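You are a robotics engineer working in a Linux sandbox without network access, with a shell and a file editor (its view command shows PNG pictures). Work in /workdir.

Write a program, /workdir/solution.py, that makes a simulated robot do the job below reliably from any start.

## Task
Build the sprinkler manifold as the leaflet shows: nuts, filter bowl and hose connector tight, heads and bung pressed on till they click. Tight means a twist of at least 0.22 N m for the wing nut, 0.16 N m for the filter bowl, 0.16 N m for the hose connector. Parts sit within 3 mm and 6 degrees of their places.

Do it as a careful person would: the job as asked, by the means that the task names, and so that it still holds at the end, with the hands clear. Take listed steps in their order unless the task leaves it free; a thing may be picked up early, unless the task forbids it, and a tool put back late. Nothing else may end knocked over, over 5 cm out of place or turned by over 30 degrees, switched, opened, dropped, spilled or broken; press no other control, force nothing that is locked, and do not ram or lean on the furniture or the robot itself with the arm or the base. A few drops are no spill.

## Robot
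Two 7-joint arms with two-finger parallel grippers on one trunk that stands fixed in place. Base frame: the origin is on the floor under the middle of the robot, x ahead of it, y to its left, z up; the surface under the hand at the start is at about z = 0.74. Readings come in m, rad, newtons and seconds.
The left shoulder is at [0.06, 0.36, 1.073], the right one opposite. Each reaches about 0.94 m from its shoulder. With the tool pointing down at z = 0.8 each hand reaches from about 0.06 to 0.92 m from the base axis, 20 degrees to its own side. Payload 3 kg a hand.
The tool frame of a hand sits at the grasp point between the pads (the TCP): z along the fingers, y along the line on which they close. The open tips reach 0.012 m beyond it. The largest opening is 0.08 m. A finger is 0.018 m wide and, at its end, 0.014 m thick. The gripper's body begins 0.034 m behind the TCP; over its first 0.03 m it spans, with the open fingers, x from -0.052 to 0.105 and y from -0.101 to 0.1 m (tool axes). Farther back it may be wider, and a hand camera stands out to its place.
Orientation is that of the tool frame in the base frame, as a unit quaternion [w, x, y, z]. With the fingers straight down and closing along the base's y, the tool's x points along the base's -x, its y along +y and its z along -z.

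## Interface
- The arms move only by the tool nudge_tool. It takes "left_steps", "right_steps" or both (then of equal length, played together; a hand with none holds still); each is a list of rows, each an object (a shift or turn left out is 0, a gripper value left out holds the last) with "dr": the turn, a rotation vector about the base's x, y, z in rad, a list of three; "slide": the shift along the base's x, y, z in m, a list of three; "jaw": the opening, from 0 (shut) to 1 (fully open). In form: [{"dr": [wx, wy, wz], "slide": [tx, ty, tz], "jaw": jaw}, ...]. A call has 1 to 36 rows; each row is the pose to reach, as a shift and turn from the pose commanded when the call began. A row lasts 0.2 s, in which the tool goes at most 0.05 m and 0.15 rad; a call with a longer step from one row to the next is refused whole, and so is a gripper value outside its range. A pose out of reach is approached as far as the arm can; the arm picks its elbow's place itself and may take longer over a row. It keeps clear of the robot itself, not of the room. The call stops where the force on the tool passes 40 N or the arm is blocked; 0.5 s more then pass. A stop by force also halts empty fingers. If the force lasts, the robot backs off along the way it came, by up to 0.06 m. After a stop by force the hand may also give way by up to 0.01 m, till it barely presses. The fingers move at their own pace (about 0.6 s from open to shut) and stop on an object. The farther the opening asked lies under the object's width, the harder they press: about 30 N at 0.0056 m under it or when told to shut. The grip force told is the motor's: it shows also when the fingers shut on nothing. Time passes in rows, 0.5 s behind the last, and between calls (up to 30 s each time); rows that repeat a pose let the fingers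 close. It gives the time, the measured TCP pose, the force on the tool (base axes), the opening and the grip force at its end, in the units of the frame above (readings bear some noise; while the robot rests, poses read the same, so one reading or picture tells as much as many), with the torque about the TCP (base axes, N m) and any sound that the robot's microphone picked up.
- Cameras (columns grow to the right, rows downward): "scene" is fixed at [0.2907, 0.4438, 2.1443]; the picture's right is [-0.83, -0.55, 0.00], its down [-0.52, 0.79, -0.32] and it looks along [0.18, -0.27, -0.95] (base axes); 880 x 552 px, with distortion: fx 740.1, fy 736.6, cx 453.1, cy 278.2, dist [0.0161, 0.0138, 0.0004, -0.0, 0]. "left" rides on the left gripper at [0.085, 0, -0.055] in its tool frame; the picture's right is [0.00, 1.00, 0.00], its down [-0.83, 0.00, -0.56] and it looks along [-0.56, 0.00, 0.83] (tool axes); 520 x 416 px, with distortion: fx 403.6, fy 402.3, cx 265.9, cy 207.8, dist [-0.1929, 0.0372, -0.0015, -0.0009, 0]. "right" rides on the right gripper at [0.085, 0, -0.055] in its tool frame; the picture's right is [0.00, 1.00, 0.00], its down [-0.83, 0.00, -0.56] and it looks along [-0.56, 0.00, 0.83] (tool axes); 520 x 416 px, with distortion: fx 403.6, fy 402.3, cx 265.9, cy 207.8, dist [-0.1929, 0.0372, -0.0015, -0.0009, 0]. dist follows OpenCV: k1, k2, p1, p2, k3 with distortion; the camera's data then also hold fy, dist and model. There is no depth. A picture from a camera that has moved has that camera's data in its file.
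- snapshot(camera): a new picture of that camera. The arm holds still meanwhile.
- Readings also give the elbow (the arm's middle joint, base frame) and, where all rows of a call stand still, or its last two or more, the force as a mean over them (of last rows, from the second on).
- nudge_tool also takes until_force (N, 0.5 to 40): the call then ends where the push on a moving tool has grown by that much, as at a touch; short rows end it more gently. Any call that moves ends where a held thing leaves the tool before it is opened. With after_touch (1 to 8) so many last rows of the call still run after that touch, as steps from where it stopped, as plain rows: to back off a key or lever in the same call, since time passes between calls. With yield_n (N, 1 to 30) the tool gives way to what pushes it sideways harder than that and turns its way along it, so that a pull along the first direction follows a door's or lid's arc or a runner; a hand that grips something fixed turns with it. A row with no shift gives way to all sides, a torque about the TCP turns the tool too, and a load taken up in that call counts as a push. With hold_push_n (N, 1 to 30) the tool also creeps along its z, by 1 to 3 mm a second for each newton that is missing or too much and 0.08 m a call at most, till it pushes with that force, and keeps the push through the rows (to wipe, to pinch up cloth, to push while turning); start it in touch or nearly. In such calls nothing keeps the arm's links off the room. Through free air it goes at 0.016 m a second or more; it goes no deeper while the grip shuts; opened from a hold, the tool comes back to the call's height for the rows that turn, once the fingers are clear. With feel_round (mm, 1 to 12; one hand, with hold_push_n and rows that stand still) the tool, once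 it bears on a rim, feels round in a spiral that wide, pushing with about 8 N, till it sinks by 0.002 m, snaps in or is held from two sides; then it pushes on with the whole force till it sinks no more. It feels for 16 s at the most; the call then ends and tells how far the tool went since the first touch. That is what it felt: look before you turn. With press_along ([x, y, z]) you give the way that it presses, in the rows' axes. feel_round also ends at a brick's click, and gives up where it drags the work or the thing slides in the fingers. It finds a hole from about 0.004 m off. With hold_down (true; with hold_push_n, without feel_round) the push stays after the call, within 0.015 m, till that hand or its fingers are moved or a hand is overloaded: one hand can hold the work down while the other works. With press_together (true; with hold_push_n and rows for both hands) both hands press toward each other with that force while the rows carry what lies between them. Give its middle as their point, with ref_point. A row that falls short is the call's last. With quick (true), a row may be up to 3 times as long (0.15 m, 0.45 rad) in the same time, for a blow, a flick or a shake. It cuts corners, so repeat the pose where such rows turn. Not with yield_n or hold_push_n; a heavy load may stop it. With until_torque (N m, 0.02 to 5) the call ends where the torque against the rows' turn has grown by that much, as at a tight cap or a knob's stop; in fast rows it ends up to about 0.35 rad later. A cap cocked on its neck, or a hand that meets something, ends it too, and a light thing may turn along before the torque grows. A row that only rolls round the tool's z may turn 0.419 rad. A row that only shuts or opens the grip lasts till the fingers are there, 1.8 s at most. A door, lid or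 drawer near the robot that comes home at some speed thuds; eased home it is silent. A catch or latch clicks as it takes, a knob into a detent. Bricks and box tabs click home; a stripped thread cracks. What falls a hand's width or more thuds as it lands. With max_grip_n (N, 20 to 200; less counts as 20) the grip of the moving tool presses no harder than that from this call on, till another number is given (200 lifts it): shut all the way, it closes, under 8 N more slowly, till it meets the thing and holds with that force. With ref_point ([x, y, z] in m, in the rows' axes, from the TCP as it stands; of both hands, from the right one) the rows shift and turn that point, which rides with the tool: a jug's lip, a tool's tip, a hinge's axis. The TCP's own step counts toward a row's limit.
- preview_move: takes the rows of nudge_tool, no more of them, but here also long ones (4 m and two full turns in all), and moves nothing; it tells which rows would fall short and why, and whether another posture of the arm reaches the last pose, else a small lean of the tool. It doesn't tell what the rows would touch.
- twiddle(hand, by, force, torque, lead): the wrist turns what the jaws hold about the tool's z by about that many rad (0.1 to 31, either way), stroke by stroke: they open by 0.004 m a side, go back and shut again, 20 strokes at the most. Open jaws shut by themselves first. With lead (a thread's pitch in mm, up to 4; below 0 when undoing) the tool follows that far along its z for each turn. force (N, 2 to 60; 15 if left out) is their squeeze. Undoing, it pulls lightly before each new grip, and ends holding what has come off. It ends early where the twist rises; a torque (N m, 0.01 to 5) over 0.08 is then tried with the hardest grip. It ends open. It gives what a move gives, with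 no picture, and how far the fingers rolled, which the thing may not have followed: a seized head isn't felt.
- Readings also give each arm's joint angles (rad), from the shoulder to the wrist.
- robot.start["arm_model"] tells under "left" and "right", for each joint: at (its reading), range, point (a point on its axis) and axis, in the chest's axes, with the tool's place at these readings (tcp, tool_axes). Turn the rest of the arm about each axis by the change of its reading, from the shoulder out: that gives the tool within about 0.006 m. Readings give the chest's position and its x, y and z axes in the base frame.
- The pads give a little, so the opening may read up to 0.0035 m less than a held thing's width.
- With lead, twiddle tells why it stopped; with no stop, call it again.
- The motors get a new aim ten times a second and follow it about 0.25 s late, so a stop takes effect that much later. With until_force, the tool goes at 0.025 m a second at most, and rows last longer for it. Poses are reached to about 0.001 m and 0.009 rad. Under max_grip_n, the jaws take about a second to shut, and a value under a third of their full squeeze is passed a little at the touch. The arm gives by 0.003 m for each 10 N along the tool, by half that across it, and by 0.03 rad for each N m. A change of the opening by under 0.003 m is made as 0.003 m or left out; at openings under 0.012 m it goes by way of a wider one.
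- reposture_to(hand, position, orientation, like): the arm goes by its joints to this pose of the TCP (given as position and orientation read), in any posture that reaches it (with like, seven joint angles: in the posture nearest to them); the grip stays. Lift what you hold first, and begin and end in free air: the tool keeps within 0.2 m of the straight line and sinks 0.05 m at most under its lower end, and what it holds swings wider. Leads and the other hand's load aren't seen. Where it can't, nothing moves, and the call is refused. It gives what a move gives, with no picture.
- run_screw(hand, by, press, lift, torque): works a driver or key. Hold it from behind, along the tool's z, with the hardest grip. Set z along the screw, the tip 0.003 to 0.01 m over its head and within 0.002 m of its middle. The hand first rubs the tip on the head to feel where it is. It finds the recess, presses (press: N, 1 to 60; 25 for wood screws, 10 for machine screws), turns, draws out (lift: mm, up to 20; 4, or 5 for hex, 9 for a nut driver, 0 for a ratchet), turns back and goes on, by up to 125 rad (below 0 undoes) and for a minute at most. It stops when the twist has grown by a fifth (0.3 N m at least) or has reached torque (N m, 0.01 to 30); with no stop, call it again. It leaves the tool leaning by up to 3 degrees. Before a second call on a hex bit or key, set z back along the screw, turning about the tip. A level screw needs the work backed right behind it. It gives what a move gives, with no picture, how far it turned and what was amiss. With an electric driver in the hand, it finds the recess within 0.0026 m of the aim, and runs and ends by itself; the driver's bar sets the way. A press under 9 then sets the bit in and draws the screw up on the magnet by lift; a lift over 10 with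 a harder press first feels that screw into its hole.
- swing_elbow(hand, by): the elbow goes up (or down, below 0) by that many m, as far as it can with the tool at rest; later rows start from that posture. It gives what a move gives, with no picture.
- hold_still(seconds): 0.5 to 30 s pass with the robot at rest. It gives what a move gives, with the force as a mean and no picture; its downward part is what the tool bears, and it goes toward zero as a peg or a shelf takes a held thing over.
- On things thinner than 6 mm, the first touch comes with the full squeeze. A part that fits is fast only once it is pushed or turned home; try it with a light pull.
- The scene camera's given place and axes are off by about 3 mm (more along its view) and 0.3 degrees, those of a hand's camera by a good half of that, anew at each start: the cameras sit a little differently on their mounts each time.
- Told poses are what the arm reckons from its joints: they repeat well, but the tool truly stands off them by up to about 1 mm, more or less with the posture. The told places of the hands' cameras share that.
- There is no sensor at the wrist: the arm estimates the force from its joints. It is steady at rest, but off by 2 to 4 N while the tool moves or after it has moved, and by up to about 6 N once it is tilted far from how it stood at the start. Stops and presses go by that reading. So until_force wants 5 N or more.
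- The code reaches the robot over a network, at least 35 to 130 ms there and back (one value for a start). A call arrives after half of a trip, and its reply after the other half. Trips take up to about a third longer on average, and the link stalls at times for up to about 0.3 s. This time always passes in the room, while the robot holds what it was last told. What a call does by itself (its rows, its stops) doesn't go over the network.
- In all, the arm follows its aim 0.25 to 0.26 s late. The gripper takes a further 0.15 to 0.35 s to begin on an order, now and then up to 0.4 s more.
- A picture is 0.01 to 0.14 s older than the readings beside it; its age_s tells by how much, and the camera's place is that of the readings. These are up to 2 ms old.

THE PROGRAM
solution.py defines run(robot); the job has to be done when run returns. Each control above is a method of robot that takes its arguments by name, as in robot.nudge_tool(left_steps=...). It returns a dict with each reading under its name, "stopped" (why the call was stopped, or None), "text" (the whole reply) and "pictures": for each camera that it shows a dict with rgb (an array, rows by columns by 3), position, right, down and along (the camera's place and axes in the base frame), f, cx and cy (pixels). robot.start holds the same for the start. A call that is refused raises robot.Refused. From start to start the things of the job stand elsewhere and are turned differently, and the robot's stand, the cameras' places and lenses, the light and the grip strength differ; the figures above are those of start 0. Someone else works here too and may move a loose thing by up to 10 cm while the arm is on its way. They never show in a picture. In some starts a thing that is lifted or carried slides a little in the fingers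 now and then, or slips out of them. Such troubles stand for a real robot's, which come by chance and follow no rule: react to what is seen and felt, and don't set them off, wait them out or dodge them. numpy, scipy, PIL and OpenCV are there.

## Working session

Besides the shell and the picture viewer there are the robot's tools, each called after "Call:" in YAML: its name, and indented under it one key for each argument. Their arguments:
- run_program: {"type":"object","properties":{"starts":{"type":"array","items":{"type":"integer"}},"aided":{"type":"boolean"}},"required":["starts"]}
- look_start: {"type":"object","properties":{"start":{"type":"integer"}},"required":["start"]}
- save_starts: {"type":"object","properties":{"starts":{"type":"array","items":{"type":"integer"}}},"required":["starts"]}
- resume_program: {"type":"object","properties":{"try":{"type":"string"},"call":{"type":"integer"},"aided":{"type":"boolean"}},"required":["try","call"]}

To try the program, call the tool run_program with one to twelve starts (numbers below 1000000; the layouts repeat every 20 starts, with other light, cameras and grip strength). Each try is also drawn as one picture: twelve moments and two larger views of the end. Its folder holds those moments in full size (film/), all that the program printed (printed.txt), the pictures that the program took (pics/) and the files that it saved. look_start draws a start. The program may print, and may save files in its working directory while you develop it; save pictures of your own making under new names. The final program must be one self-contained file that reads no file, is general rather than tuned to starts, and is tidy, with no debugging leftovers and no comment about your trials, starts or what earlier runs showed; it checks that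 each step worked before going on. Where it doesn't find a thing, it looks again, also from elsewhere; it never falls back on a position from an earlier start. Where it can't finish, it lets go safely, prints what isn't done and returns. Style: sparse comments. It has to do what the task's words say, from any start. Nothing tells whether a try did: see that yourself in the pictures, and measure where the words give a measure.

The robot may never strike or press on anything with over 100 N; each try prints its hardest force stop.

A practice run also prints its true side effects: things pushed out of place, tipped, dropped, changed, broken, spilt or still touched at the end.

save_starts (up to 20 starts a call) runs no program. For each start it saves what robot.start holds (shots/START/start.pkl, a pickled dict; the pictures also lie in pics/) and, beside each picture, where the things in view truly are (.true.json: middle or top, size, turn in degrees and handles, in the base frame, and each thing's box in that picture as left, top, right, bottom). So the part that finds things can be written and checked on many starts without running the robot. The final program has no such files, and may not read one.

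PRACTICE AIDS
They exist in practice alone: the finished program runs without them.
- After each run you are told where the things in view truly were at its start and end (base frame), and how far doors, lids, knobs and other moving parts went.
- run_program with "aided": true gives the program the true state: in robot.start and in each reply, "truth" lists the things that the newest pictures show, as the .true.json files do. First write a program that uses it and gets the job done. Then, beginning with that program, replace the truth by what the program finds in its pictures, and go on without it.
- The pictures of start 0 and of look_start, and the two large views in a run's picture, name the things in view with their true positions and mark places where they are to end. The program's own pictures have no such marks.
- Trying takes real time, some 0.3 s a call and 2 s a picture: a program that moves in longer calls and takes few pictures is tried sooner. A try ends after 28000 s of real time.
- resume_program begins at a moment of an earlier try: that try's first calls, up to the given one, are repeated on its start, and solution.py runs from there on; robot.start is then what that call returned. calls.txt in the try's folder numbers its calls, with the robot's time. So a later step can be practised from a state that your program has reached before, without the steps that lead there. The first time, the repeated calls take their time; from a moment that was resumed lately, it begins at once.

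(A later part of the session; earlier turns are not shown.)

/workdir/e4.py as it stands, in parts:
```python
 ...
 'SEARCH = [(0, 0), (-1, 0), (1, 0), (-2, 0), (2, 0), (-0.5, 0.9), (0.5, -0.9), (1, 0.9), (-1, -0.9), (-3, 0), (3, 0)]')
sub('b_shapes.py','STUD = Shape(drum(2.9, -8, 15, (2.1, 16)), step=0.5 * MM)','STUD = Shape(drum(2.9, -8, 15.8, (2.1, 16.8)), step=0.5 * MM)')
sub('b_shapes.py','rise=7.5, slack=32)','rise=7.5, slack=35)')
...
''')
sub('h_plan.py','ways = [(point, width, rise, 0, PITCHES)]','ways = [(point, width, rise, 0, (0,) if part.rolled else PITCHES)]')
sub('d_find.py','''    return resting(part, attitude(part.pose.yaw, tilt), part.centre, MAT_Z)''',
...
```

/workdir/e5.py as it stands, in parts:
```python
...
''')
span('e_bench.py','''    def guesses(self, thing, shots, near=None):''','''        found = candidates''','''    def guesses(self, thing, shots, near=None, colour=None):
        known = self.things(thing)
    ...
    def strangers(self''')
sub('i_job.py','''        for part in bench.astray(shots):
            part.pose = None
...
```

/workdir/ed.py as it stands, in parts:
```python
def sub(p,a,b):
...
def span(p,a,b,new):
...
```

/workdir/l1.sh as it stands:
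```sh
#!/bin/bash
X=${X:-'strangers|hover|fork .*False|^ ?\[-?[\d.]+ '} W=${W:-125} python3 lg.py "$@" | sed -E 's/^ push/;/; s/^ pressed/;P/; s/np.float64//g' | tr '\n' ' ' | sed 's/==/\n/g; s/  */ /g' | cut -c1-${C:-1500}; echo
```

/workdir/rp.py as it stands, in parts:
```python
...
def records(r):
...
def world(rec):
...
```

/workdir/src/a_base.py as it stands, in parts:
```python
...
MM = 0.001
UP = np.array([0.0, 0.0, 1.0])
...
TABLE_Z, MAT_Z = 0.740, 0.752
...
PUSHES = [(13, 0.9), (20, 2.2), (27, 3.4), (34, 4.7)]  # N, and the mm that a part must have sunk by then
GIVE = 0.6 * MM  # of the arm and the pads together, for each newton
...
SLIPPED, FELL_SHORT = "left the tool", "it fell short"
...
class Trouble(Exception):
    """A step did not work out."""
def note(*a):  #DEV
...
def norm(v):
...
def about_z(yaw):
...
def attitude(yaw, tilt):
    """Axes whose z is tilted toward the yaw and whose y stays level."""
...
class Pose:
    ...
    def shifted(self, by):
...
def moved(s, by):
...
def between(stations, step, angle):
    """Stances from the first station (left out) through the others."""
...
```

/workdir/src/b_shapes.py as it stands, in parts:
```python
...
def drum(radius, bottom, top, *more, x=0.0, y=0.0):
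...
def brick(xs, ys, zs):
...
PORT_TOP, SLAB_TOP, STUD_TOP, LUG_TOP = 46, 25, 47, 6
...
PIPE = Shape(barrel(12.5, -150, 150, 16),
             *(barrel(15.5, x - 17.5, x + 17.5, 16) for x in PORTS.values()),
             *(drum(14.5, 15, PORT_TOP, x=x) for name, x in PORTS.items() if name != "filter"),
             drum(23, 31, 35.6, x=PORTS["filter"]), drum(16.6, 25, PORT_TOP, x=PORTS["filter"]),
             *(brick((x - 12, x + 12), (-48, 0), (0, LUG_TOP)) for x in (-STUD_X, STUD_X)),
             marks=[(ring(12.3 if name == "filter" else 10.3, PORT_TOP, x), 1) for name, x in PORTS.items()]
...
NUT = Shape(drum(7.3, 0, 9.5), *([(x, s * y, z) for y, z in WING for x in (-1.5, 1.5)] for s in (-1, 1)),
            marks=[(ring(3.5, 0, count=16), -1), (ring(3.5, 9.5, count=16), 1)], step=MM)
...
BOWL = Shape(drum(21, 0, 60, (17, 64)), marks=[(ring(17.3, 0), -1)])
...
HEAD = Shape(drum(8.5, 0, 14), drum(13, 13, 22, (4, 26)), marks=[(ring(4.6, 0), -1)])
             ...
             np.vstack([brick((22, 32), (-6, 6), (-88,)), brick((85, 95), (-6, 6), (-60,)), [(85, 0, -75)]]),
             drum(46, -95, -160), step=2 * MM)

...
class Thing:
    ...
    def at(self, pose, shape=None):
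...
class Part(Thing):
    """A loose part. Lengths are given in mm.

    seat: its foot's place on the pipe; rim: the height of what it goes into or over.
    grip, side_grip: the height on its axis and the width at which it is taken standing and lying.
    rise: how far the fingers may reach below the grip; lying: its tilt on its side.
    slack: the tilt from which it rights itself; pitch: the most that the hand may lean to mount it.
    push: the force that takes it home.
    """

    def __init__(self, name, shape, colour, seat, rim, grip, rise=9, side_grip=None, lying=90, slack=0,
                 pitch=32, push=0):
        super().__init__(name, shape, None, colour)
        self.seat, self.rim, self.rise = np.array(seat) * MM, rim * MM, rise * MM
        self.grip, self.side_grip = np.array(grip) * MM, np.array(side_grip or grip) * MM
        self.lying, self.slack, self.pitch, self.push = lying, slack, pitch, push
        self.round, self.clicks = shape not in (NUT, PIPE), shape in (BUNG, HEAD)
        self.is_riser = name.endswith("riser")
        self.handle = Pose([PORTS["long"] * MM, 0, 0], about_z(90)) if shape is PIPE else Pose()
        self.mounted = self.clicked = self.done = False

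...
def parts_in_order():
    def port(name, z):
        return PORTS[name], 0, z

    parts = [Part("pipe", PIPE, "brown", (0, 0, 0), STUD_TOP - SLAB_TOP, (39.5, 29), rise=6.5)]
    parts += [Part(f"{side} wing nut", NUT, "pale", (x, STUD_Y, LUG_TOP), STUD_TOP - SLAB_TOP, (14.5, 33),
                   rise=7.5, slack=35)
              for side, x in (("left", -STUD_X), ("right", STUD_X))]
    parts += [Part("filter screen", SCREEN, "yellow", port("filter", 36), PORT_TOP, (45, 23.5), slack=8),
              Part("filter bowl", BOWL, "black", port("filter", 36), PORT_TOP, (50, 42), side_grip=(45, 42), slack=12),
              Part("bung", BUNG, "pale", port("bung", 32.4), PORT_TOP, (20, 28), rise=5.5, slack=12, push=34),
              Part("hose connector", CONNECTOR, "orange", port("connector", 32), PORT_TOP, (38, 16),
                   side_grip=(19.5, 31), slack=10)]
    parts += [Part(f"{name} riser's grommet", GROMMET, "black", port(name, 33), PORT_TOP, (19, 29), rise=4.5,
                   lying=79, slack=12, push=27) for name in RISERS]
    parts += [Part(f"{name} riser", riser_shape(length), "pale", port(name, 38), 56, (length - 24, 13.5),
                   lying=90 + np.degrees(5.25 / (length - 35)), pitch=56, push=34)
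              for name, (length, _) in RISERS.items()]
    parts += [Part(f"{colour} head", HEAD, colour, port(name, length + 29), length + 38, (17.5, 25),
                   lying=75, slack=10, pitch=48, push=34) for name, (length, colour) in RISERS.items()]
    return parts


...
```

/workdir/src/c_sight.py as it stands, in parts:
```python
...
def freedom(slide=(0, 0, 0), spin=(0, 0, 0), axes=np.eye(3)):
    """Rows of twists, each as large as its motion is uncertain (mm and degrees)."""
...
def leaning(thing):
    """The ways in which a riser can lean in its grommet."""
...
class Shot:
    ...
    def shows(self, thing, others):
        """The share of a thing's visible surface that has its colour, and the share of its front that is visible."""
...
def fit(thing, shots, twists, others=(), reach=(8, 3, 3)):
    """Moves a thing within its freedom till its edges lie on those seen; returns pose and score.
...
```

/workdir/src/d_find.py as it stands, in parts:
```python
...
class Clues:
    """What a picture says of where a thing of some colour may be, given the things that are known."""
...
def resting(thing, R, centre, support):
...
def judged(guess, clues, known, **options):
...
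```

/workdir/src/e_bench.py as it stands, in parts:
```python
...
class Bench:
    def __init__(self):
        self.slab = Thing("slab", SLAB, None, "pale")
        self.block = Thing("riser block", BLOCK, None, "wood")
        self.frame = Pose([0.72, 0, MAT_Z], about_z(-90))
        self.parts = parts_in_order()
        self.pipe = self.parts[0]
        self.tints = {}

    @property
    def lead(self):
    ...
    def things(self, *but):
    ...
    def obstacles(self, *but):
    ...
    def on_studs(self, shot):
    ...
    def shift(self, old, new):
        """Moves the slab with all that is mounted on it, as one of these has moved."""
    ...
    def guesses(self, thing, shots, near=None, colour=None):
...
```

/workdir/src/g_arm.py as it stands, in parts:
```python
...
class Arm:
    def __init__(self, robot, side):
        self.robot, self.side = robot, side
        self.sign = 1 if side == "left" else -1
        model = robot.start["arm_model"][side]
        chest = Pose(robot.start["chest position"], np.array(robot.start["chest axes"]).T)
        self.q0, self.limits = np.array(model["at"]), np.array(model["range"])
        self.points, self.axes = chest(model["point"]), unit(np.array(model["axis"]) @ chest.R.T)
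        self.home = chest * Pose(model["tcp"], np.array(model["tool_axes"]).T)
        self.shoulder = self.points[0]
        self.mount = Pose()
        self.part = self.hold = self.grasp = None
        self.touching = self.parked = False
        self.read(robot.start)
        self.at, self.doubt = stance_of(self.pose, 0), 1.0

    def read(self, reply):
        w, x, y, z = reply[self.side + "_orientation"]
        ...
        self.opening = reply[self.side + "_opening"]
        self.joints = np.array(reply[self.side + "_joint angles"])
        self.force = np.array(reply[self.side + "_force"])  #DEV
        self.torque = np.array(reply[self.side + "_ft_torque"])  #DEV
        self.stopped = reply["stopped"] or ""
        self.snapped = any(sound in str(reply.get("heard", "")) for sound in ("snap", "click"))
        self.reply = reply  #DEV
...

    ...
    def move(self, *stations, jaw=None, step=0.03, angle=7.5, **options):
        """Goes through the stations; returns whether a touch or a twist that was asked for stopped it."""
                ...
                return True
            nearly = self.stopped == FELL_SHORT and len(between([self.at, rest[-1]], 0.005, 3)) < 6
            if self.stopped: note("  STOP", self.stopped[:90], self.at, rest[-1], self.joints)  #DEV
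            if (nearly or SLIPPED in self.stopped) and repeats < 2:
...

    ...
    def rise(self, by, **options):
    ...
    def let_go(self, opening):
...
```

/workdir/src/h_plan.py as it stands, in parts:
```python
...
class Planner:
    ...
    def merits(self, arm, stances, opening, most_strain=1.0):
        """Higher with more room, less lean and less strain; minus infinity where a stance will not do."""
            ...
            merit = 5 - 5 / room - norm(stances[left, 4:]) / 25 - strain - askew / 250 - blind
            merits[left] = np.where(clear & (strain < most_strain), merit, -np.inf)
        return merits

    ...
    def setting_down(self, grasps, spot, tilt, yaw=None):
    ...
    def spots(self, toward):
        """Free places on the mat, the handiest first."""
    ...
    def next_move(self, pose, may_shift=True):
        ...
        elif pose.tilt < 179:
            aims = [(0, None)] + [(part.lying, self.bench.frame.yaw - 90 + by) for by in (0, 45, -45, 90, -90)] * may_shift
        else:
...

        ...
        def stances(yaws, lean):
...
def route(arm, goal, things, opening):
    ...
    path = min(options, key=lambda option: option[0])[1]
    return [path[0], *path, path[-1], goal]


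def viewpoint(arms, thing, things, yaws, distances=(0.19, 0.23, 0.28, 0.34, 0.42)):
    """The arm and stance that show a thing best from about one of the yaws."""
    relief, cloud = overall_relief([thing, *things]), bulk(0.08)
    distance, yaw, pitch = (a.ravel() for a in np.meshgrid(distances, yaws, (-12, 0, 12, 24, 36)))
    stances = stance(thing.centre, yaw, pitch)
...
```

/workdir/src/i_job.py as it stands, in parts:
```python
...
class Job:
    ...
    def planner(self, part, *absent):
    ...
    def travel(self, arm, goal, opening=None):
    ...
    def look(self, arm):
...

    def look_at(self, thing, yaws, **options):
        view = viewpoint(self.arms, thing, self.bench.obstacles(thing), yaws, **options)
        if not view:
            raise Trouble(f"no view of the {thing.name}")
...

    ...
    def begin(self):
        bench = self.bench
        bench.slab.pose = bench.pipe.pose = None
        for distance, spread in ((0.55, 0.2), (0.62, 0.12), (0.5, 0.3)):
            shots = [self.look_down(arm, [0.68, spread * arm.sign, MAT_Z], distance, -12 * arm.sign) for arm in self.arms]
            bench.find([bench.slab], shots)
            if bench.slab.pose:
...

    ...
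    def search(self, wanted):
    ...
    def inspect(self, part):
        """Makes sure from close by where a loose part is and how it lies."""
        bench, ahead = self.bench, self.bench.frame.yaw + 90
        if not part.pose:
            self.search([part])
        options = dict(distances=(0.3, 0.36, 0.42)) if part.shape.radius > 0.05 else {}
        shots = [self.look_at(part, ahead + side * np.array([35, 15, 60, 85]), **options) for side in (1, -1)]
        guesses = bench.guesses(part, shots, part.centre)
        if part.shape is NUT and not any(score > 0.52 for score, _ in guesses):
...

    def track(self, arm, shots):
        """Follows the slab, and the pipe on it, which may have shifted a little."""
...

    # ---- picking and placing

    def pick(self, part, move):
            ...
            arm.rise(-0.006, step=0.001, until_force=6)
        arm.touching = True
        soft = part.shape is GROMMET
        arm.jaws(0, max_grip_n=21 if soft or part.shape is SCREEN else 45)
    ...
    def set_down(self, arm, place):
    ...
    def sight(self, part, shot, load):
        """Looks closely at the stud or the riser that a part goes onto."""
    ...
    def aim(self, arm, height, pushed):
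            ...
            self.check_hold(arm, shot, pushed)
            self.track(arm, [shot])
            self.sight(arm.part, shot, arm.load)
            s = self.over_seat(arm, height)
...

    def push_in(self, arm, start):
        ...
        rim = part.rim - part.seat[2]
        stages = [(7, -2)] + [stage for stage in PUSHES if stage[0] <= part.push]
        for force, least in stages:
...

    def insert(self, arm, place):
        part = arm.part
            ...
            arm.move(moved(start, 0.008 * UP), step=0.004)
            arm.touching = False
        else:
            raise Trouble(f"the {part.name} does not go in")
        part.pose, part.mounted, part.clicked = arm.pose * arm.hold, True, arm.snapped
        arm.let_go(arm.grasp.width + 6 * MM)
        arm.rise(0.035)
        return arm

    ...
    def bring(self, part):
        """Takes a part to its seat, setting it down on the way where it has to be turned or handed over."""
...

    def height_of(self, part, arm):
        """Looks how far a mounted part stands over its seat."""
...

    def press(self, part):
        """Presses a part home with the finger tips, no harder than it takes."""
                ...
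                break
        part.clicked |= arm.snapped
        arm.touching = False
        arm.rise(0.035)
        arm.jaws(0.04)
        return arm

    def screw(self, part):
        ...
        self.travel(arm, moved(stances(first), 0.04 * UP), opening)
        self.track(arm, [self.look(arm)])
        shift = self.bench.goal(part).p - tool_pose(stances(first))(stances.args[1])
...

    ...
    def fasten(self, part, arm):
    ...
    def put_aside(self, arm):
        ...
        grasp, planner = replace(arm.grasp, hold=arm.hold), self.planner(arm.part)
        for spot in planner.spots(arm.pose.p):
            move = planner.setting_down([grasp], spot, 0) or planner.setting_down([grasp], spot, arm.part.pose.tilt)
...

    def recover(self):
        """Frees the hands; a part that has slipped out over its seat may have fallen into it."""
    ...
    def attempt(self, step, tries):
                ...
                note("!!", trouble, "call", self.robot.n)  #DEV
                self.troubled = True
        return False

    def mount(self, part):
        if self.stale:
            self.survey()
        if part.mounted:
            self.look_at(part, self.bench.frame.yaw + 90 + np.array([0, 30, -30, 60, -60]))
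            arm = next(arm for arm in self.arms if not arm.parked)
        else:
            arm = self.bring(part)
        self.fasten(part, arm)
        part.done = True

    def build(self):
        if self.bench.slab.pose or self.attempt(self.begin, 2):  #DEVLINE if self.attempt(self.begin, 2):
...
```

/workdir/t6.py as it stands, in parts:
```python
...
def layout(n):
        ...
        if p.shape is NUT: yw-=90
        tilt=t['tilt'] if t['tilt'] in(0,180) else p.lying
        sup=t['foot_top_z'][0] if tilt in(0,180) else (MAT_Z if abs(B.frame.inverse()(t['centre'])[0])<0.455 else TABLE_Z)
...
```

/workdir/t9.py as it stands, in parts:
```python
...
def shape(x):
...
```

```bash
cd /workdir; cat src/d_find.py; grep -h ' inspect .*\(head\|grommet\)' runs/0{3,4}*/log.txt | grep -E ', (75|79|90), ' | sed 's/^\[[0-9]*\]\[[0-9]*\]//' | cut -c1-90 | sort | uniq | head -40
```

```text
# ---------------------------------------------------------------- finding things

def unclipped(rgb, mat):
    """Restores the channels in which the mat is overexposed from its blue."""
    lost = (rgb > WHITE) & ((rgb[..., 2:] < WHITE) | (mat[2] > 0.96 * WHITE))
    return np.where(lost, np.maximum(rgb, rgb[..., 2:] * mat / mat[2]), rgb)


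def colour_classes(rgb, mat):
    """Sorts pixels by their tint and lightness against the mat's."""
    tone = np.log(rgb / mat)
    light, red, blue = tone[..., 1], tone[..., 0] - tone[..., 1], tone[..., 2] - tone[..., 1]
    plain = (blue < 0.33) & (np.abs(red) < 0.22)
    neutral, dull = plain & (blue - red > 0.075), plain & (blue - red > -0.12)
    orange = (red > 0.27) & (blue < -0.2) & (red - blue > 0.58)
    around = cv2.medianBlur(np.uint8(np.clip(128 + 100 * light[::4, ::4], 0, 255)), 25)
    shaded = dull & (light < cv2.resize(around / 100 - 1.28, light.shape[::-1]) - 0.22)
    black = (dull & (light < -0.85)) | (neutral & (light < -0.7))
    doubtful = (neutral | (shaded & (blue - red > -0.05))) & (light > -1.0)
    return dict(red=(red > 0.38) & (red + blue > 0.4), green=(red < -0.22) & (blue < -0.1),
                blue=(red < -0.15) & (blue > 0.33), orange=orange,
                yellow=(red + blue < -0.1) & (np.abs(red) < 0.24),
                brown=(red + 0.7 * blue > 0.08) & (red < 0.42) & (light < -0.25) & ~orange,
                wood=(red > 0.06) & (red < 0.3) & (blue < 0),
                pale=(neutral | (shaded & (blue - red > 0.035))) & (light > -1.0),
                black=black, doubtful=doubtful, dim=black | doubtful)


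MISTAKEN_FOR = dict(pale=("pale", "black", "brown", "blue"), dim=("pale", "black", "brown", "blue", "wood"),
                    black=("pale", "black", "brown", "wood"), brown=("wood", "orange", "red"), wood=("brown", "orange"))


class Clues:
    """What a picture says of where a thing of some colour may be, given the things that are known."""

    def __init__(self, shot, colour, known):
        self.shot = shot
        blind = shot.draw(shot.blinds, 3) | ~shot.bench
        similar = MISTAKEN_FOR.get(colour, ())
        self.mine = shot.colours[colour] & ~blind & ~shot.draw([t for t in known if t.colour in (None, *similar)], 2)
        self.other = ~(self.mine | blind | shot.draw(known, 2) | (shot.colours["doubtful"] & bool(similar)))

    def window(self, thing, spare):
        """The thing's outline in a window round it, and the picture's clues there."""
        pixels = self.shot.project(thing.pose(thing.shape.corners))
        border = int(spare * np.ptp(pixels, axis=0).min()) + 2
        low, high = pixels.min(0).astype(int) - border, pixels.max(0).astype(int) + border + 1
        clues = np.zeros((2, *(high - low)[::-1]), bool)
        (left, top), (right, bottom) = np.clip([low, high], 0, self.shot.size)
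        if left < right and top < bottom:
            for copy, whole in zip(clues, (self.mine, self.other)):
                copy[top - low[1]:bottom - low[1], left - low[0]:right - low[0]] = whole[top:bottom, left:right]
        return self.shot.draw([thing], 0, low, high - low), *clues, border

    def count(self, thing):
        """Pixels of its colour and of others within its outline, of its colour just outside, and in all."""
        if not self.shot.faces(thing):
            return np.zeros(4)
        inside, mine, other, border = self.window(thing, 0.25)
        near = cv2.dilate(inside.astype(np.uint8), np.ones((2 * border - 1,) * 2, np.uint8)) > 0
        return np.array([(inside & mine).sum(), (inside & other).sum(), (near & ~inside & mine).sum(), inside.sum()])

    def slide(self, thing):
        """Shifts a thing to where its outline covers the most of its colour; also tells how much that is."""
        inside, mine, other, border = self.window(thing, 0.6)
        pattern = inside[border:-border, border:-border].astype(np.float32)
        votes = cv2.matchTemplate(mine.astype(np.float32) - other, pattern, cv2.TM_CCORR)
        shifts = np.stack(np.meshgrid(*[np.arange(-border, border + 1)] * 2), -1).reshape(-1, 2)
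        shift = shifts[np.argmax(votes.ravel() - 0.02 * norm(shifts))]
        goal = self.shot.ground(self.shot.project(thing.centre) + shift, thing.centre[2])
        return votes.max(), thing.at(thing.pose.shifted(goal - thing.centre))

    def blobs(self, thing):
        """The middles of patches of its colour that are about as large as the thing."""
        _, _, stats, middles = cv2.connectedComponentsWithStats(self.mine.astype(np.uint8))
        areas, middles = stats[1:, 4], middles[1:]
        distance = norm(self.shot.ground(middles, MAT_Z + 0.02) - self.shot.pose.p) if len(areas) else 0
        areas = areas * (distance / self.shot.K[0, 0]) ** 2
        a, b, c = np.sort(np.ptp(thing.shape.corners, axis=0))
        fitting = (areas > 0.2 * a * b) & (areas < 4 * b * c)
        return [(self, pixel, self.shot.ground(pixel, MAT_Z + 0.015)) for pixel in middles[fitting]]

    def cut(self, pixel):
        """How far out a pixel lies, where things are more likely cut off."""
        return np.abs(pixel / self.shot.size - (0.5, 0.42)).max()


def overlap(thing, clues):
    """How well outline and colour agree, and the largest share of the thing that a picture shows."""
    counts = np.array([c.count(thing) for c in clues])
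    shares = counts / np.maximum(counts[:, 3:], 1)
    hit, missed, beside, _ = shares.sum(0)
    return hit / (hit + missed + beside + 0.05), (shares[:, 0] + shares[:, 1]).max()


def resting(thing, R, centre, support):
    z = support - ((thing.shape.corners - thing.shape.middle) @ R[2]).min()
    return thing.at(Pose(np.array([*centre[:2], z]) - R @ thing.shape.middle, R))


def settled(part):
    """A part as it comes to rest on the mat."""
    tilt = 0 if part.pose.tilt < 45 else 180 if part.pose.tilt > 145 else part.lying
    roll = about_z(19 * (part.shape is NUT and tilt == 90))
    return resting(part, attitude(part.pose.yaw, tilt) @ roll, part.centre, MAT_Z)


def rests(thing):
    """The attitudes in which a thing may lie about."""
    if not isinstance(thing, Part):
        return attitude(range(-118, -60, 4), 0)
    if thing.shape is PIPE:
        return attitude(range(0, 360, 5), 0)
    ends = (0,) if thing.shape is SCREEN or thing.is_riser else (0, 180)
    ways = [attitude([0] if thing.round else range(0, 180, 15), tilt) for tilt in ends]
    ways.append(attitude(range(0, 360, 15), thing.lying))
    if thing.shape is NUT:
        ways += [ways[-1] @ about_z(20), ways[-1] @ about_z(-20), attitude(range(0, 360, 15), 121)]
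    return np.vstack(ways)


def refit(thing, shots, others, slide=3, spin=6, reach=(6, 3, 3), lift=0):
    """Fits the level place and the yaw of a resting thing, and how far a wing nut has rolled."""
    turning = thing.pose.tilt % 179.9 > 1 or not thing.round
    twists = freedom((slide, slide, 0), (0, 0, spin * turning))
    if thing.shape is NUT and abs(thing.pose.tilt - 90) < 1:
        twists = np.vstack([twists, freedom(spin=(0, 0, spin), axes=thing.pose.R)])
    pose, score = fit(thing, shots, np.vstack([twists, freedom((0, 0, lift))]), others, reach)
    return thing.at(pose), score


def candidates(thing, clues, known, supports, near):
    """Scored guesses for a thing, one for each patch of its colour."""
    found, spent = [], []
    for c, pixel, place in sorted((blob for c in clues for blob in c.blobs(thing)), key=lambda blob: blob[0].cut(blob[1])):
        if near is not None and norm((place - near)[:2]) > 0.035 + thing.shape.radius:
            continue
        if any(c.shot.draw([guess], 3)[int(pixel[1]), int(pixel[0])] for guess in spent):
            continue
        guesses = []
        for R in rests(thing):
            rough = resting(thing, R, place, MAT_Z)
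            rough = resting(thing, R, c.shot.ground(pixel, rough.centre[2]), MAT_Z)
            for support in supports(rough, 0.025):
                centre = c.shot.ground(pixel, rough.centre[2] + support - MAT_Z)
                guesses.append(c.slide(resting(thing, R, centre, support)))
        guesses.sort(key=lambda pair: -pair[0])
        guesses = [c.slide(guess)[1] for rank, (_, guess) in enumerate(guesses) if rank < 14 or
                   (guess.pose.tilt % 179.9 < 1 and thing.round)]
        guesses = [guess for guess in guesses if np.isclose(supports(guess, 0.006), guess.bottom, atol=MM).any()]
        guesses = sorted(((overlap(guess, clues)[0], guess) for guess in guesses), key=lambda pair: -pair[0])
        tried, scored = [], []
        for agreement, guess in guesses:
            if len(tried) < 5 and agreement > max(0.33, guesses[0][0] - 0.25) and not any(alike(guess, t) for t in tried):
                tried.append(guess)
                scored.append(judged(guess, clues, known))
        if scored:
            found.append(max(scored, key=lambda pair: pair[0]))
            spent += [found[-1][1]] * bool(found[-1][0] > 0.5 and thing.shape.radius < 0.08)
    return found


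def judged(guess, clues, known, **options):
    guess, edges = refit(guess, [c.shot for c in clues if c.shot.faces(guess)], known, **options)
    agreement, shown = overlap(guess, clues)
    return (agreement + edges) / 2 * min(1, shown / 0.6), guess


def alike(a, b):
    period = 180 if a.shape is NUT and a.pose.tilt % 179.9 < 1 else 360
    return (abs(a.centre[2] - b.centre[2]) < MM and norm(a.pose.R[2] - b.pose.R[2]) < 0.05
            and abs(wrap(a.pose.yaw - b.pose.yaw, period)) < np.degrees(0.011 / a.shape.radius))


 inspect green head [(0.4, 75, -133, [28.0, 31.0, 37.0])]
 inspect green head [(0.43, 75, -177, [42.0, 41.0, 37.0])]
 inspect green head [(0.44, 75, -149, [40.0, 43.0, 37.0])]
 inspect green head [(0.45, 75, -149, [40.0, 42.0, 37.0])]
 inspect long riser's grommet [(0.58, 79, -210, [109.0, -103.0, 14.0])]
 inspect long riser's grommet [(0.59, 79, -182, [107.0, -106.0, 14.0])]
 inspect long riser's grommet [(0.59, 79, -198, [108.0, -104.0, 14.0])]
 inspect long riser's grommet [(0.68, 79, -103, [105.0, -102.0, 14.0])]
 inspect long riser's grommet [(0.68, 79, -32, [56.0, -159.0, 14.0])]
 inspect long riser's grommet [(0.71, 79, -105, [107.0, -105.0, 14.0])]
 inspect long riser's grommet [(0.72, 79, -92, [111.0, -130.0, 14.0])]
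 inspect long riser's grommet [(0.78, 79, -98, [463.0, -14.0, 2.0])]
 inspect medium riser's grommet [(0.61, 79, -74, [105.0, -109.0, 14.0])]
 inspect medium riser's grommet [(0.69, 79, -71, [117.0, -127.0, 14.0])]
 inspect medium riser's grommet [(0.7, 79, 28, [60.0, -126.0, 14.0])]
 inspect medium riser's grommet [(0.76, 79, -196, [-70.0, -188.0, 14.0])]
 inspect red head [(0.64, 75, -31, [-66.0, -175.0, 12.0])]
 inspect red head [(0.78, 75, 84, [534.0, 41.0, 0.0])]
 inspect short riser's grommet [(0.69, 79, -1, [60.0, -131.0, 14.0])]
 inspect short riser's grommet [(0.69, 79, 40, [61.0, -123.0, 14.0])]
 inspect short riser's grommet [(0.71, 79, 31, [-116.0, -130.0, 14.0])]
 inspect short riser's grommet [(0.73, 79, -99, [463.0, -15.0, 2.0])]
 inspect short riser's grommet [(0.76, 79, -241, [2.0, -124.0, 14.0])]
 inspect short riser's grommet [(0.78, 79, -211, [4.0, -117.0, 14.0])]
```

```bash
cd /workdir; cat > q2.py <<'E'
from rp import *
import re
for f in sorted(glob.glob('runs/0[34]*/log.txt')):
    L=re.findall(r"\[(\d+)\]\[(\d+)\] inspect (.*(?:head|grommet|bung|connector)) \[\((0\.[6-9]\d*), (75|79|90),",open(f).read())
    if not L: continue
    try: R=records(f.split('/')[1])
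    except Exception as e: continue
    for a,b,name,sc,t in L[:4]:
        try:
            B,A,arm,s2=world(R[int(b)]); s1=world(R[int(a)])[3]
        except Exception as e: print(f,'err',e); break
        p=next(p for p in B.parts if p.name==name)
        g=B.guesses(p,[s1,s2],p.centre)
        if not g: continue
        g=g[0][1]; o=[]
        known=B.things(p); cl=[Clues(s,p.colour,known) for s in (s1,s2)]
        for tilt in (65,70,75,80,85,90,95,100,105,110):
            o.append(judged(resting(g,attitude(g.pose.yaw,tilt),g.centre,g.bottom),cl,known)[0])
        print(f.split('/')[1],name,np.round(o,2),65+5*np.argmax(o))
E
./py q2.py
```

```text
031_start3 hose connector [0.56 0.57 0.58 0.65 0.72 0.8  0.72 0.64 0.59 0.59] 90
031_start3 short riser's grommet [0.74 0.8  0.77 0.69 0.65 0.61 0.63 0.61 0.6  0.58] 70
038_start61 hose connector [0.55 0.52 0.59 0.63 0.73 0.8  0.71 0.63 0.59 0.57] 90
038_start61 hose connector [0.57 0.59 0.6  0.64 0.73 0.81 0.71 0.66 0.61 0.59] 90
038_start61 hose connector [0.5  0.6  0.62 0.64 0.7  0.76 0.68 0.63 0.59 0.56] 90
038_start64 hose connector [0.56 0.53 0.57 0.64 0.73 0.79 0.71 0.63 0.57 0.54] 90
038_start65 hose connector [0.55 0.55 0.59 0.63 0.71 0.78 0.72 0.65 0.59 0.56] 90
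038_start69 short riser's grommet [0.63 0.68 0.74 0.72 0.62 0.54 0.53 0.5  0.48 0.45] 75
038_start69 short riser's grommet [0.59 0.58 0.65 0.7  0.79 0.84 0.74 0.66 0.6  0.48] 90
038_start69 medium riser's grommet [0.7  0.74 0.75 0.69 0.67 0.62 0.57 0.55 0.53 0.51] 75
038_start75 long riser's grommet [0.56 0.6  0.63 0.7  0.77 0.84 0.73 0.68 0.66 0.62] 90
038_start77 hose connector [0.51 0.54 0.57 0.65 0.72 0.77 0.73 0.65 0.57 0.56] 90
038_start77 hose connector [0.51 0.54 0.54 0.58 0.69 0.75 0.67 0.59 0.55 0.52] 90
038_start80 short riser's grommet [0.75 0.85 0.85 0.76 0.7  0.65 0.59 0.54 0.54 0.49] 70
038_start80 short riser's grommet [0.76 0.83 0.8  0.7  0.65 0.65 0.62 0.6  0.57 0.56] 70
038_start80 short riser's grommet [0.74 0.84 0.84 0.73 0.68 0.66 0.6  0.58 0.54 0.56] 70
038_start80 medium riser's grommet [0.71 0.83 0.85 0.75 0.69 0.65 0.6  0.56 0.52 0.51] 75
041_start103 hose connector [0.57 0.57 0.58 0.66 0.73 0.82 0.74 0.63 0.6  0.59] 90
041_start104 hose connector [0.47 0.48 0.52 0.55 0.66 0.68 0.61 0.56 0.52 0.47] 90
041_start105 hose connector [0.54 0.55 0.61 0.65 0.71 0.76 0.7  0.65 0.59 0.53] 90
041_start105 red head [0.7  0.72 0.78 0.75 0.69 0.67 0.62 0.57 0.53 0.54] 75
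041_start106 hose connector [0.59 0.63 0.65 0.69 0.75 0.81 0.72 0.64 0.6  0.59] 90
041_start107 hose connector [0.54 0.53 0.56 0.64 0.73 0.81 0.73 0.65 0.57 0.57] 90
041_start108 hose connector [0.55 0.58 0.59 0.63 0.69 0.8  0.73 0.66 0.61 0.57] 90
041_start108 hose connector [0.57 0.6  0.62 0.62 0.7  0.82 0.74 0.66 0.6  0.6 ] 90
041_start109 hose connector [0.55 0.58 0.6  0.65 0.72 0.81 0.7  0.6  0.59 0.56] 90
041_start109 long riser's grommet [0.65 0.68 0.76 0.78 0.69 0.62 0.56 0.54 0.5  0.5 ] 80
041_start109 red head [0.59 0.62 0.64 0.69 0.74 0.8  0.73 0.68 0.66 0.52] 90
041_start110 hose connector [0.57 0.59 0.59 0.67 0.73 0.81 0.75 0.66 0.62 0.59] 90
041_start111 hose connector [0.62 0.64 0.61 0.65 0.72 0.78 0.72 0.64 0.6  0.61] 90
041_start112 hose connector [0.56 0.6  0.57 0.64 0.74 0.78 0.71 0.66 0.6  0.57] 90
041_start112 hose connector [0.57 0.62 0.65 0.68 0.74 0.79 0.71 0.63 0.61 0.57] 90
```

```bash
cd /workdir; for n in 103 104 105 107 109 111 112; do echo -n "$n "; grep -E '^  riser |== .*head' runs/041_start$n/log.txt | sed -E 's/== (\w+).*/\1/; s/  riser //; s/ +5[67]\.[0-9]* *\]/]/' | head -12 | tr '\n' ' '; echo; done
cat > q3.py <<'E'
from rp import *
import re
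for f in sorted(glob.glob('runs/041*/log.txt')):
    s=open(f).read(); R=records(f.split('/')[1]); o=[]; v=[]
    for sec in s.split('== ')[1:]:
        name=sec.split(' call')[0]
        for k in re.findall(r"\[(\d+)\](?:  track[^\n]*\n)?  seen",sec)[:2]:
            B,A,arm,shot=world(R[int(k)])
            v.append(round(float(shot.shows(B.lead,B.things(B.lead))[1]),2))
            if 'nut' in name or name=='pipe':
              for part in B.parts[1:3]:
                goal,others=B.goal(part),B.things(part)
                tw=np.vstack([freedom((0,0,2),(0,0,6)),freedom((.3,.3,0))])
                pose,score=max([fit(part.at(Pose(goal.p+l*MM*UP,about_z(y))),[shot],tw,others,(9,3,3)) for l in (0,3,6,10) for y in range(0,180,20)],key=lambda p:p[1])
                o.append('%s%.2f/%.2f'%('-+'[part.mounted],score,shot.shows(part.at(pose),others)[0]))
    print(f.split('/')[1],' '.join(sorted(o))); print('   ',v,flush=True)
E
./py q3.py
```

```text
103 green 0.72 [-0.03  1.34] 0.74 [ 0.37  1.04] 0.74 [ 0.42  0.57] blue 0.74 [-0.43 -0.24] red 0.76 [-0.05  0.16] 
104 green 0.74 [-1.01 -1.28] blue 0.73 [-0.11  0.05] 0.7 [-0.04  0.12] 0.69 [ 0.1   0.34] red 0.76 [ 0.09  0.81] 
105 green 0.72 [-0.46  0.54] blue 0.63 [-0.13 -0.08] red 0.6 [ 0.95 -1.45] 0.6 [ 1.32 -1.59] 0.64 [ 1.23 -2.14] 0.61 [ 1.3  -2.25] 0.54 [ 1.25 -2.33] 
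107 green 0.7 [-0.02  0.65] blue 0.66 [ 0.1   0.63] red 0.79 [ 0.31  0.37] 
109 green 0.68 [ 0.41  0.49] blue 0.72 [-0.64 -0.08] red 0.76 [ 0.29  1.95] 0.76 [ 0.24  2.14] 0.72 [ 0.32  2.01] 0.78 [ 0.13  2.5] 0.74 [ 0.02  2.2] 0.62 [ 1.53  1.76] 0.74 [-0.03  2.02] 
111 green 0.74 [-0.48 -0.13] blue 0.7 [-0.46  0.05] red 0.7 [-0.44 -0.] 
112 green 0.72 [-0.41 -0.2] blue 0.7 [-0.32 -0.08] red 0.71 [-0.01 -0.46] 
041_start103 +0.72/0.49 +0.74/0.55 +0.76/0.60 +0.80/0.47 +0.81/0.44 +0.82/1.00 -0.20/0.00 -0.20/0.00 -0.23/0.09 -0.32/0.00
    [0.62, 0.46, 0.46, 0.43, 0.32, 0.75, 0.55, 0.35, 0.42, 0.34, 0.21, 0.52, 0.53, 0.37, 0.36, 0.61, 0.58, 0.48, 0.25, 0.57, 0.47]
041_start104 +0.00/0.00 +0.42/0.00 +0.66/0.20 +0.71/0.51 +0.81/0.36 +0.83/0.35 -0.24/0.00 -0.24/0.00 -0.31/0.18 -0.32/0.10
    [0.63, 0.49, 0.42, 0.5, 0.55, 0.66, 0.57, 0.43, 0.3, 0.63, 0.46, 0.49, 0.63, 0.33, 0.51, 0.58, 0.17, 0.51, 0.56, 0.66]
041_start105 +0.70/0.41 +0.71/0.66 +0.71/1.00 +0.77/0.00 +0.82/0.50 +0.84/0.37 -0.20/0.00 -0.23/0.12 -0.26/0.00 -0.41/0.00
    [0.62, 0.47, 0.45, 0.42, 0.35, 0.75, 0.69, 0.42, 0.29, 0.39, 0.25, 0.6, 0.5, 0.34, 0.6, 0.55, 0.48, 0.56, 0.55, 0.05]
041_start106 +0.45/0.00 +0.68/0.50 +0.71/0.45 +0.78/0.38 +0.83/0.41 +0.89/0.60 -0.22/0.00 -0.22/0.19 -0.25/0.00 -0.27/0.00
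    [0.64, 0.47, 0.45, 0.49, 0.55, 0.67, 0.64, 0.33, 0.3, 0.42, 0.47, 0.59, 0.51, 0.6, 0.41, 0.58, 0.59, 0.6, 0.42, 0.61, 0.57, 0.64]
041_start107 +0.60/0.07 +0.70/0.53 +0.73/0.39 +0.75/0.41 +0.81/0.44 +0.85/0.48 -0.23/0.00 -0.23/0.19 -0.27/0.00 -0.57/0.00
    [0.63, 0.48, 0.45, 0.46, 0.56, 0.65, 0.64, 0.52, 0.45, 0.62, 0.52, 0.6, 0.34, 0.42, 0.61, 0.58, 0.41, 0.62, 0.45, 0.61]
041_start108 +0.70/0.22 +0.81/0.36 -0.22/0.00 -0.25/0.03 -0.28/0.00 -0.40/0.00
    [0.63, 0.47, 0.46, 0.53, 0.62, 0.4, 0.25, 0.42, 0.41, 0.54, 0.54, 0.32, 0.56, 0.58, 0.47, 0.6, 0.58]
041_start109 +0.70/0.57 +0.75/0.35 +0.77/0.61 +0.83/0.32 +0.85/0.37 +0.87/1.00 -0.00/0.00 -0.20/0.00 -0.22/0.04 -0.28/0.00
    [0.63, 0.44, 0.43, 0.47, 0.32, 0.8, 0.49, 0.34, 0.25, 0.63, 0.56, 0.59, 0.53, 0.22, 0.43, 0.59, 0.52, 0.42, 0.61, 0.57, 0.64]
041_start110 +0.73/0.38 +0.76/0.80 +0.77/0.58 +0.77/0.83 +0.78/0.51 +0.82/0.42 -0.21/0.00 -0.23/0.10 -0.24/0.00 -0.34/0.00
    [0.63, 0.47, 0.43, 0.39, 0.4, 0.75, 0.69, 0.22, 0.34]
041_start111 +0.63/0.09 +0.66/0.49 +0.69/0.43 +0.84/0.45 +0.86/0.46 +0.86/1.00 -0.24/0.00 -0.27/0.09 -0.27/0.53 -0.34/0.12
    [0.6, 0.48, 0.43, 0.41, 0.5, 0.68, 0.3, 0.36, 0.61, 0.64, 0.69, 0.62, 0.53, 0.42, 0.57, 0.54, 0.42, 0.54, 0.57, 0.42]
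041_start112 +0.71/0.27 +0.81/0.39 +0.84/0.58 +0.87/0.39 +0.88/1.00 +0.89/0.50 -0.00/0.00 -0.21/0.00 -0.25/0.00 -0.26/0.07
    [0.61, 0.46, 0.41, 0.44, 0.44, 0.69, 0.39, 0.31, 0.41, 0.65, 0.67, 0.6, 0.52, 0.31, 0.56, 0.53, 0.42, 0.61, 0.45, 0.55, 0.17]
```

```bash
cd /workdir; cat > e7.py <<'E'
from ed import *
sub('b_shapes.py',"""             drum(46, -95, -160), step=2 * MM)""","""             np.vstack([drum(46, -95, -160), brick((-28, 28), (-98, 98), (-100, -145))]), step=2 * MM)""")
sub('b_shapes.py',"lying: its tilt on its side.","lying: the tilts at which it rests on its side.")
sub('b_shapes.py',"side_grip=None, lying=90,","side_grip=None, lying=(90,),")
sub('b_shapes.py',"(20, 28), rise=5.5, slack=12, push=34),","(20, 28), rise=5.5, lying=(90, 71),\n                   slack=12, push=34),")
sub('b_shapes.py',"side_grip=(19.5, 31), slack=10)]","side_grip=(19.5, 31), lying=(90, 112), slack=10)]")
sub('b_shapes.py',"lying=79,","lying=(73, 90),")
sub('b_shapes.py',"lying=90 + np.degrees(5.25 / (length - 35)),","lying=(90 + np.degrees(5.25 / (length - 35)),),")
sub('b_shapes.py',"lying=75, slack=10, pitch=48,","lying=(74, 90), slack=10, pitch=35,")
sub('d_find.py',"""    tilt = 0 if part.pose.tilt < 45 else 180 if part.pose.tilt > 145 else part.lying
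""","""    tilt = min((0, *part.lying, 180), key=lambda tilt: abs(tilt - part.pose.tilt))
""")
sub('d_find.py',"    ways.append(attitude(range(0, 360, 15), thing.lying))\n","    ways += [attitude(range(0, 360, 15), tilt) for tilt in thing.lying]\n")
sub('h_plan.py',"[(part.lying, self","[(part.lying[0], self")
sub('h_plan.py',"""            merits[left] = np.where""","""            for snag in self.bench.snags:
                merit -= 2 * ((norm(stances[left, :3] - snag[:3]) < 0.06) & (norm(stances[left, 3:] - snag[3:]) < 12))
            merits[left] = np.where""")
sub('h_plan.py',"""    return [path[0], *path, path[-1], goal]
""","""    easing = [moved(goal, height * UP) for height in (0.032, 0.018, 0.008) if goal[2] + height < path[-1, 2]]
    return [path[0], *path, path[-1], *easing, goal]
""")
sub('e_bench.py',"""        self.tints = {}
""","""        self.tints = {}
        self.snags = []  # stances in which something went wrong
""")
sub('g_arm.py',"self.touching = self.parked = False","self.touching = self.parked = self.snapped = False")
sub('g_arm.py','''_force"])  #DEV''','''_force"])''')
sub('g_arm.py',"self.snapped = any(","self.snapped |= any(")
sub('g_arm.py',"""nearly = self.stopped == FELL_SHORT and len(between([self.at, rest[-1]], 0.005, 3)) < 6
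""","""lagging = self.stopped == FELL_SHORT and norm(self.force) < 14
            nearly = lagging and len(between([self.at, rest[-1]], 0.005, 3)) < 6
""")
sub('g_arm.py',"rest[-1], self.joints)","rest[-1], self.joints, self.force)")
sub('i_job.py',"""        bench, ahead = self.bench, self.bench.frame.yaw + 90
        if not part.pose:
            self.search([part])
        options = dict(distances=(0.3, 0.36, 0.42)) if part.shape.radius > 0.05 else {}
        shots = [self.look_at(part, ahead + side * np.array([35, 15, 60, 85]), **options) for side in (1, -1)]
""","""        bench = self.bench
        if not part.pose:
            self.search([part])
        shots = [self.look_at(part, side) for side in (1, -1)]
""")
sub('i_job.py',"""    def look_at(self, thing, yaws, **options):
        view = viewpoint(self.arms, thing, self.bench.obstacles(thing), yaws, **options)
""","""    def look_at(self, thing, side):
        yaws = self.bench.frame.yaw + 90 + side * np.array([35, 15, 60, 85])
        view = viewpoint(self.arms, thing, self.bench.obstacles(thing), yaws)
""")
sub('h_plan.py',"things, yaws, distances=(0.19, 0.23, 0.28, 0.34, 0.42)):","things, yaws):")
sub('h_plan.py',"""    distance, yaw, pitch = (a.ravel()""","""    distances = (0.3, 0.36, 0.42) if thing.shape.radius > 0.05 else (0.19, 0.23, 0.28, 0.34, 0.42)
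    distance, yaw, pitch = (a.ravel()""")
span('i_job.py',"    def track(self, arm, shots):","    # ---- picking",'''    def track(self, shot, load=()):
        """Follows the slab, and the pipe on it, which may have shifted a little."""
        bench, lead = self.bench, self.bench.lead
        others = [*bench.things(lead, *load), *load]
        if shot.shows(lead, others)[1] < 0.15:
            return
        flat = lead.at(Pose([*lead.pose.p[:2], MAT_Z + SLAB_TOP * MM * (lead is bench.pipe)], lead.pose.R))
        for slide, reach in ((1.5, (10, 4, 3)), (6, (40, 12, 4, 3))):
            twists = np.vstack([freedom((slide, slide, 0), (0, 0, slide / 3)), freedom((0, 0, 0.5 * (lead is bench.pipe)))])
            pose, score = fit(flat, [shot], twists, others, reach)
            if score > 0.4:
                break
        if score < 0.35:
            self.stale = True
            raise Trouble(f"the {lead.name} is not where it was")
        if norm(pose.p - lead.pose.p) > MM or score < 0.5: note("  track", score, (pose.p - lead.pose.p) * 1000, pose.yaw - lead.pose.yaw)  #DEV
        bench.shift(lead.pose, pose)

''')
sub('i_job.py',"""            self.track(arm, [shot])
            self.sight(arm.part""","""            self.track(shot, arm.load)
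            self.sight(arm.part""")
sub('i_job.py',"self.track(arm, [self.look(arm)])","self.track(self.look(arm))")
span('i_job.py',"        stages = [(7, -2)]","    def insert(",'''        stages = [(7, -2 if part.clicks else 2)] + [stage for stage in PUSHES if stage[0] <= part.push]
        arm.snapped = False
        for force, least in stages:
            arm.move(moved(start, -(rim + 0.01 + force * GIVE) * UP), step=0.001, until_force=force)
            sunk = self.bench.goal(part).p[2] + rim - (arm.pose * arm.hold).p[2]
            note("  push", force, "%.1f/%.0f" % (sunk * 1000, rim * 1000), (arm.pose.p - start[:3])[:2] * 1000)  #DEV
            if part.is_riser and norm(arm.pose.p[:2] - start[:2]) > 2.8 * MM:
                return False
            if arm.snapped or sunk < least * MM or (sunk > rim - 0.5 * MM and not part.clicks):
                break
        return sunk > (4 if len(stages) > 1 or part.shape is NUT else 2.5) * MM or part.shape is BOWL

''')
sub('i_job.py',"""        part.pose, part.mounted, part.clicked = arm.pose * arm.hold, True, arm.snapped
        arm.let_go(arm.grasp.width + 6 * MM)
        arm.rise(0.035)
""","""        part.pose, part.mounted = arm.pose * arm.hold, True
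        arm.let_go(arm.grasp.width + 6 * MM)
        arm.rise(0.035)
        part.clicked = arm.snapped
""")
span('i_job.py',"    def height_of(self, part, arm):","    def press(",'''    def seated(self, part, shot):
        """The pose in which a shot shows a part on its seat, if it does."""
        bench = self.bench
        if part is not bench.pipe:
            self.track(shot)
        if part.shape is HEAD:
            self.sight(part, shot, [part])
        goal, others = bench.goal(part), bench.things(part)
        yaws = part.pose.yaw + np.arange(0, 180, 20) if part.shape is NUT else [goal.yaw]
        play, spin = {PIPE: (1, 0.5), NUT: (0.3, 6), HEAD: (0.6, 0)}.get(part.shape, (0.3, 0))
        twists = np.vstack([freedom((0, 0, 2), (0, 0, spin)), leaning(part.at(goal)), freedom((play, play, 0))])
        fits = [fit(part.at(Pose(goal.p + lift * MM * UP, about_z(yaw))), [shot], twists, others, (9, 3, 3))
                for lift in (0, 3, 6, 10) for yaw in yaws]
        pose, score = max(fits, key=lambda pair: pair[1])
        coloured = shot.shows(part.at(pose), others)[0] > 0.15 or (part.shape is NUT and score > 0.55)
        note("  seen", score, shot.shows(part.at(pose), others)[0], (pose.p - goal.p) * 1000, pose.yaw, pose.tilt)  #DEV
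        if score > 0.4 and coloured and (part is not bench.pipe or bench.on_studs(shot)):
            return pose

    def height_of(self, part, arm=None):
        """Looks how far a mounted part stands over its seat: from where an arm is, then from either side."""
        pose = arm and self.seated(part, self.look(arm))
        if not pose:
            back = arm and (arm, arm.at, arm.opening)
            pose = self.seated(part, self.look_at(part, 1)) or self.seated(part, self.look_at(part, -1))
            if not pose:
                part.pose, part.mounted, self.stale = None, False, True
                raise Trouble(f"the {part.name} is not in its place")
            if back:
                self.travel(*back)
        above = pose.p[2] - self.bench.goal(part).p[2]
        part.pose = pose.shifted(-above * UP * (above < 1.8 * MM))
        return above

''')
sub('i_job.py',"""        arm.touching = True
        for force, _ in PUSHES""","""        arm.touching, arm.snapped = True, False
        for force, _ in PUSHES""")
sub('i_job.py',"""        part.clicked |= arm.snapped
        arm.touching = False
        arm.rise(0.035)
""","""        arm.touching = False
        arm.rise(0.035)
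        part.clicked |= arm.snapped
""")
span('i_job.py',"        for spot in planner.spots(arm.pose.p):","    def recover(",'''        for tilt in (0, arm.part.pose.tilt):
            moves = [planner.setting_down([grasp], spot, tilt) for spot in planner.spots(arm.pose.p)[:24]]
            if any(moves):
                return self.set_down(arm, max(filter(None, moves), key=lambda move: move.merit).place)
        return self.set_down(arm, arm.grasp.stance)

''')
sub('i_job.py',"""                self.troubled = True
        return False
""","""                self.troubled = True
                self.bench.snags += [arm.at for arm in self.arms if not arm.parked]
        return False
""")
span('i_job.py',"        if part.mounted:\n            self.look_at","    def build(",'''        if part.mounted:
            self.height_of(part)
        self.fasten(part, None if part.mounted else self.bring(part))
        part.done, self.bench.snags = True, []

''')
E
./py e7.py; sed -i 's/else p.lying$/else p.lying[0]/' t6.py; grep -n "lying" src/*.py | grep -v "^src/b_" ; C=2500 ./l1.sh 041_105 '== filter bowl' '== bung'; C=2500 ./l1.sh 041_112 '== right wing' '== filter scr'
```

```text
src/d_find.py:103:    tilt = min((0, *part.lying, 180), key=lambda tilt: abs(tilt - part.pose.tilt))
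src/d_find.py:116:    ways += [attitude(range(0, 360, 15), tilt) for tilt in thing.lying]
src/h_plan.py:85:        lying = 1 < pose.tilt < 179
src/h_plan.py:86:        height, width = part.side_grip if lying else part.grip
src/h_plan.py:97:        if lying and part.shape in (SCREEN, CONNECTOR, BUNG, HEAD):
src/h_plan.py:104:                yaws = arm.yaws(pose(point), 15 if part.round and not lying else 180, (pose * part.handle).yaw + across)
src/h_plan.py:107:                if lying or part.shape is PIPE:
src/h_plan.py:166:            aims = [(0, None)] + [(part.lying[0], self.bench.frame.yaw - 90 + by) for by in (0, 45, -45, 90, -90)] * may_shift

 filter bowl call 328 t 744.1 cpu 56 [331][333] inspect filter bowl [(0.78,90,-192,[-241,0,21])] !! there is no room to handle the filter bowl call 333 [336][338] inspect filter bowl [(0.79,90,-192,[-241,0,21])] move filter bowl left -12/10 41/10 1.78 False 90 [344] picked 0.47 42.2 [-0.2 0.3 0.2] set down True 0.2 [351][353] inspect filter bowl [(0.8,90,-138,[-4,-111,21])] move filter bowl left -138/-38 -120/48 4.53 False 4 [359] picked 0.85 41.4 [0.1 -0.1 -0] set down True -0.16 untwist left [-0.6 0.9 1.0 2.0 0.0 0.7 -1.8] [367][369] inspect filter bowl [(0.84,0,0,[-63,-151,32])] move filter bowl left -30/-10 -30/-10 7.92 True 0 untwist left [-0.1 0.5 0.7 1.9 -0.4 1.0 0.2 ] [377] picked 0.59 41.4 [0.5 0.4 -0.2] [379] hold 0.64 [-0.0 0.0 -0] 0.63 [0.5 0.0 -0.8] -0.16 [0.9 0.8] ; 7 3.8/10 [-0.3 0.1] [385] seen 0.71 0.9 [-0.0 0.0 6. ] -3.39 t 855.5 screw left {'pitch': -10} 50.0 -100.0 [388] turned 750.0 False -0.1 [-3.4 -2.1 0.2] 42.5 turned 900.0 False -0.11 [-3.6 -2.1 0.7] 42.5 turned 1050.0 False -0.03 [-3.3 -3.9 -0.8] 42.5 turned 1079.66 True -0.24 [-2.1 0.6 1.1] 42.5 turned 1080.18 True -0.27 [-1.6 -1.2 0.2] 42.9 [433]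 seen 0.72 0.99 [-0.1 0.0 -0.3] -3.29 t 1012.1 
 bung call 433 t 1012.1 cpu 65 


 right wing nut call 167 t 398.6 cpu 44 [170][172] inspect right wing nut [(0.78,90,-77,[-357,-128,7])] move right wing nut left 102/0 -150/-55 1.71 False 35 [178] picked 0.67 32.8 [0.2 -0.0 -0.3] set down True -0.78 [187][189] inspect right wing nut [(0.74,0,30,[4,-184,9])] move right wing nut right 30/0 0/0 8.26 True 0 [196] picked 0.68 32.8 [0.3 0. 0.1] [198] hold 0.81 [0.6 0.3 0.4] 0.81 [1.1 0.3 0.2] 0.07 [0.4 0.8] stud 0.86 [0.0 -0.0 0. ] ; 7 10.2/16 [0.2 0.1] spin left {'lean': 19} 50.0 -160.0 [206] seen 0.88 0.39 [0.2 0.2 5.7] -0.14 t 497.8 !! the fingers did not find the right wing nut's wings call 290 [293] spin left {'lean': 19} 50.0 -160.0 [295] seen 0.83 0.58 [0.1 0.1 -0] -200.89 t 699.4 fork -110.89 0.1 -145.08 True -0.5 [0.3 0. 1.2] STOP 2 (left hand): the held thing left the tool; the commanded pose is now the [0.7 -0.0 0.8 -135.9 19.0 0.6] [0.7 -0.0 0.8 fork -110.89 0.1 -141.4 True -0.51 [1.2 -0.3 1.7] STOP 3 (left hand): the held thing left the tool; the commanded pose is now the [0.7 -0.0 0.8 -126.9 19.0 0.7] [0.7 -0.0 0.8 [309] seen 0.78 0.59 [0.1 0.0 -0.8] -209.79 t 718.7 
 filter screen call 309 t 718.7 cpu 50 
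```

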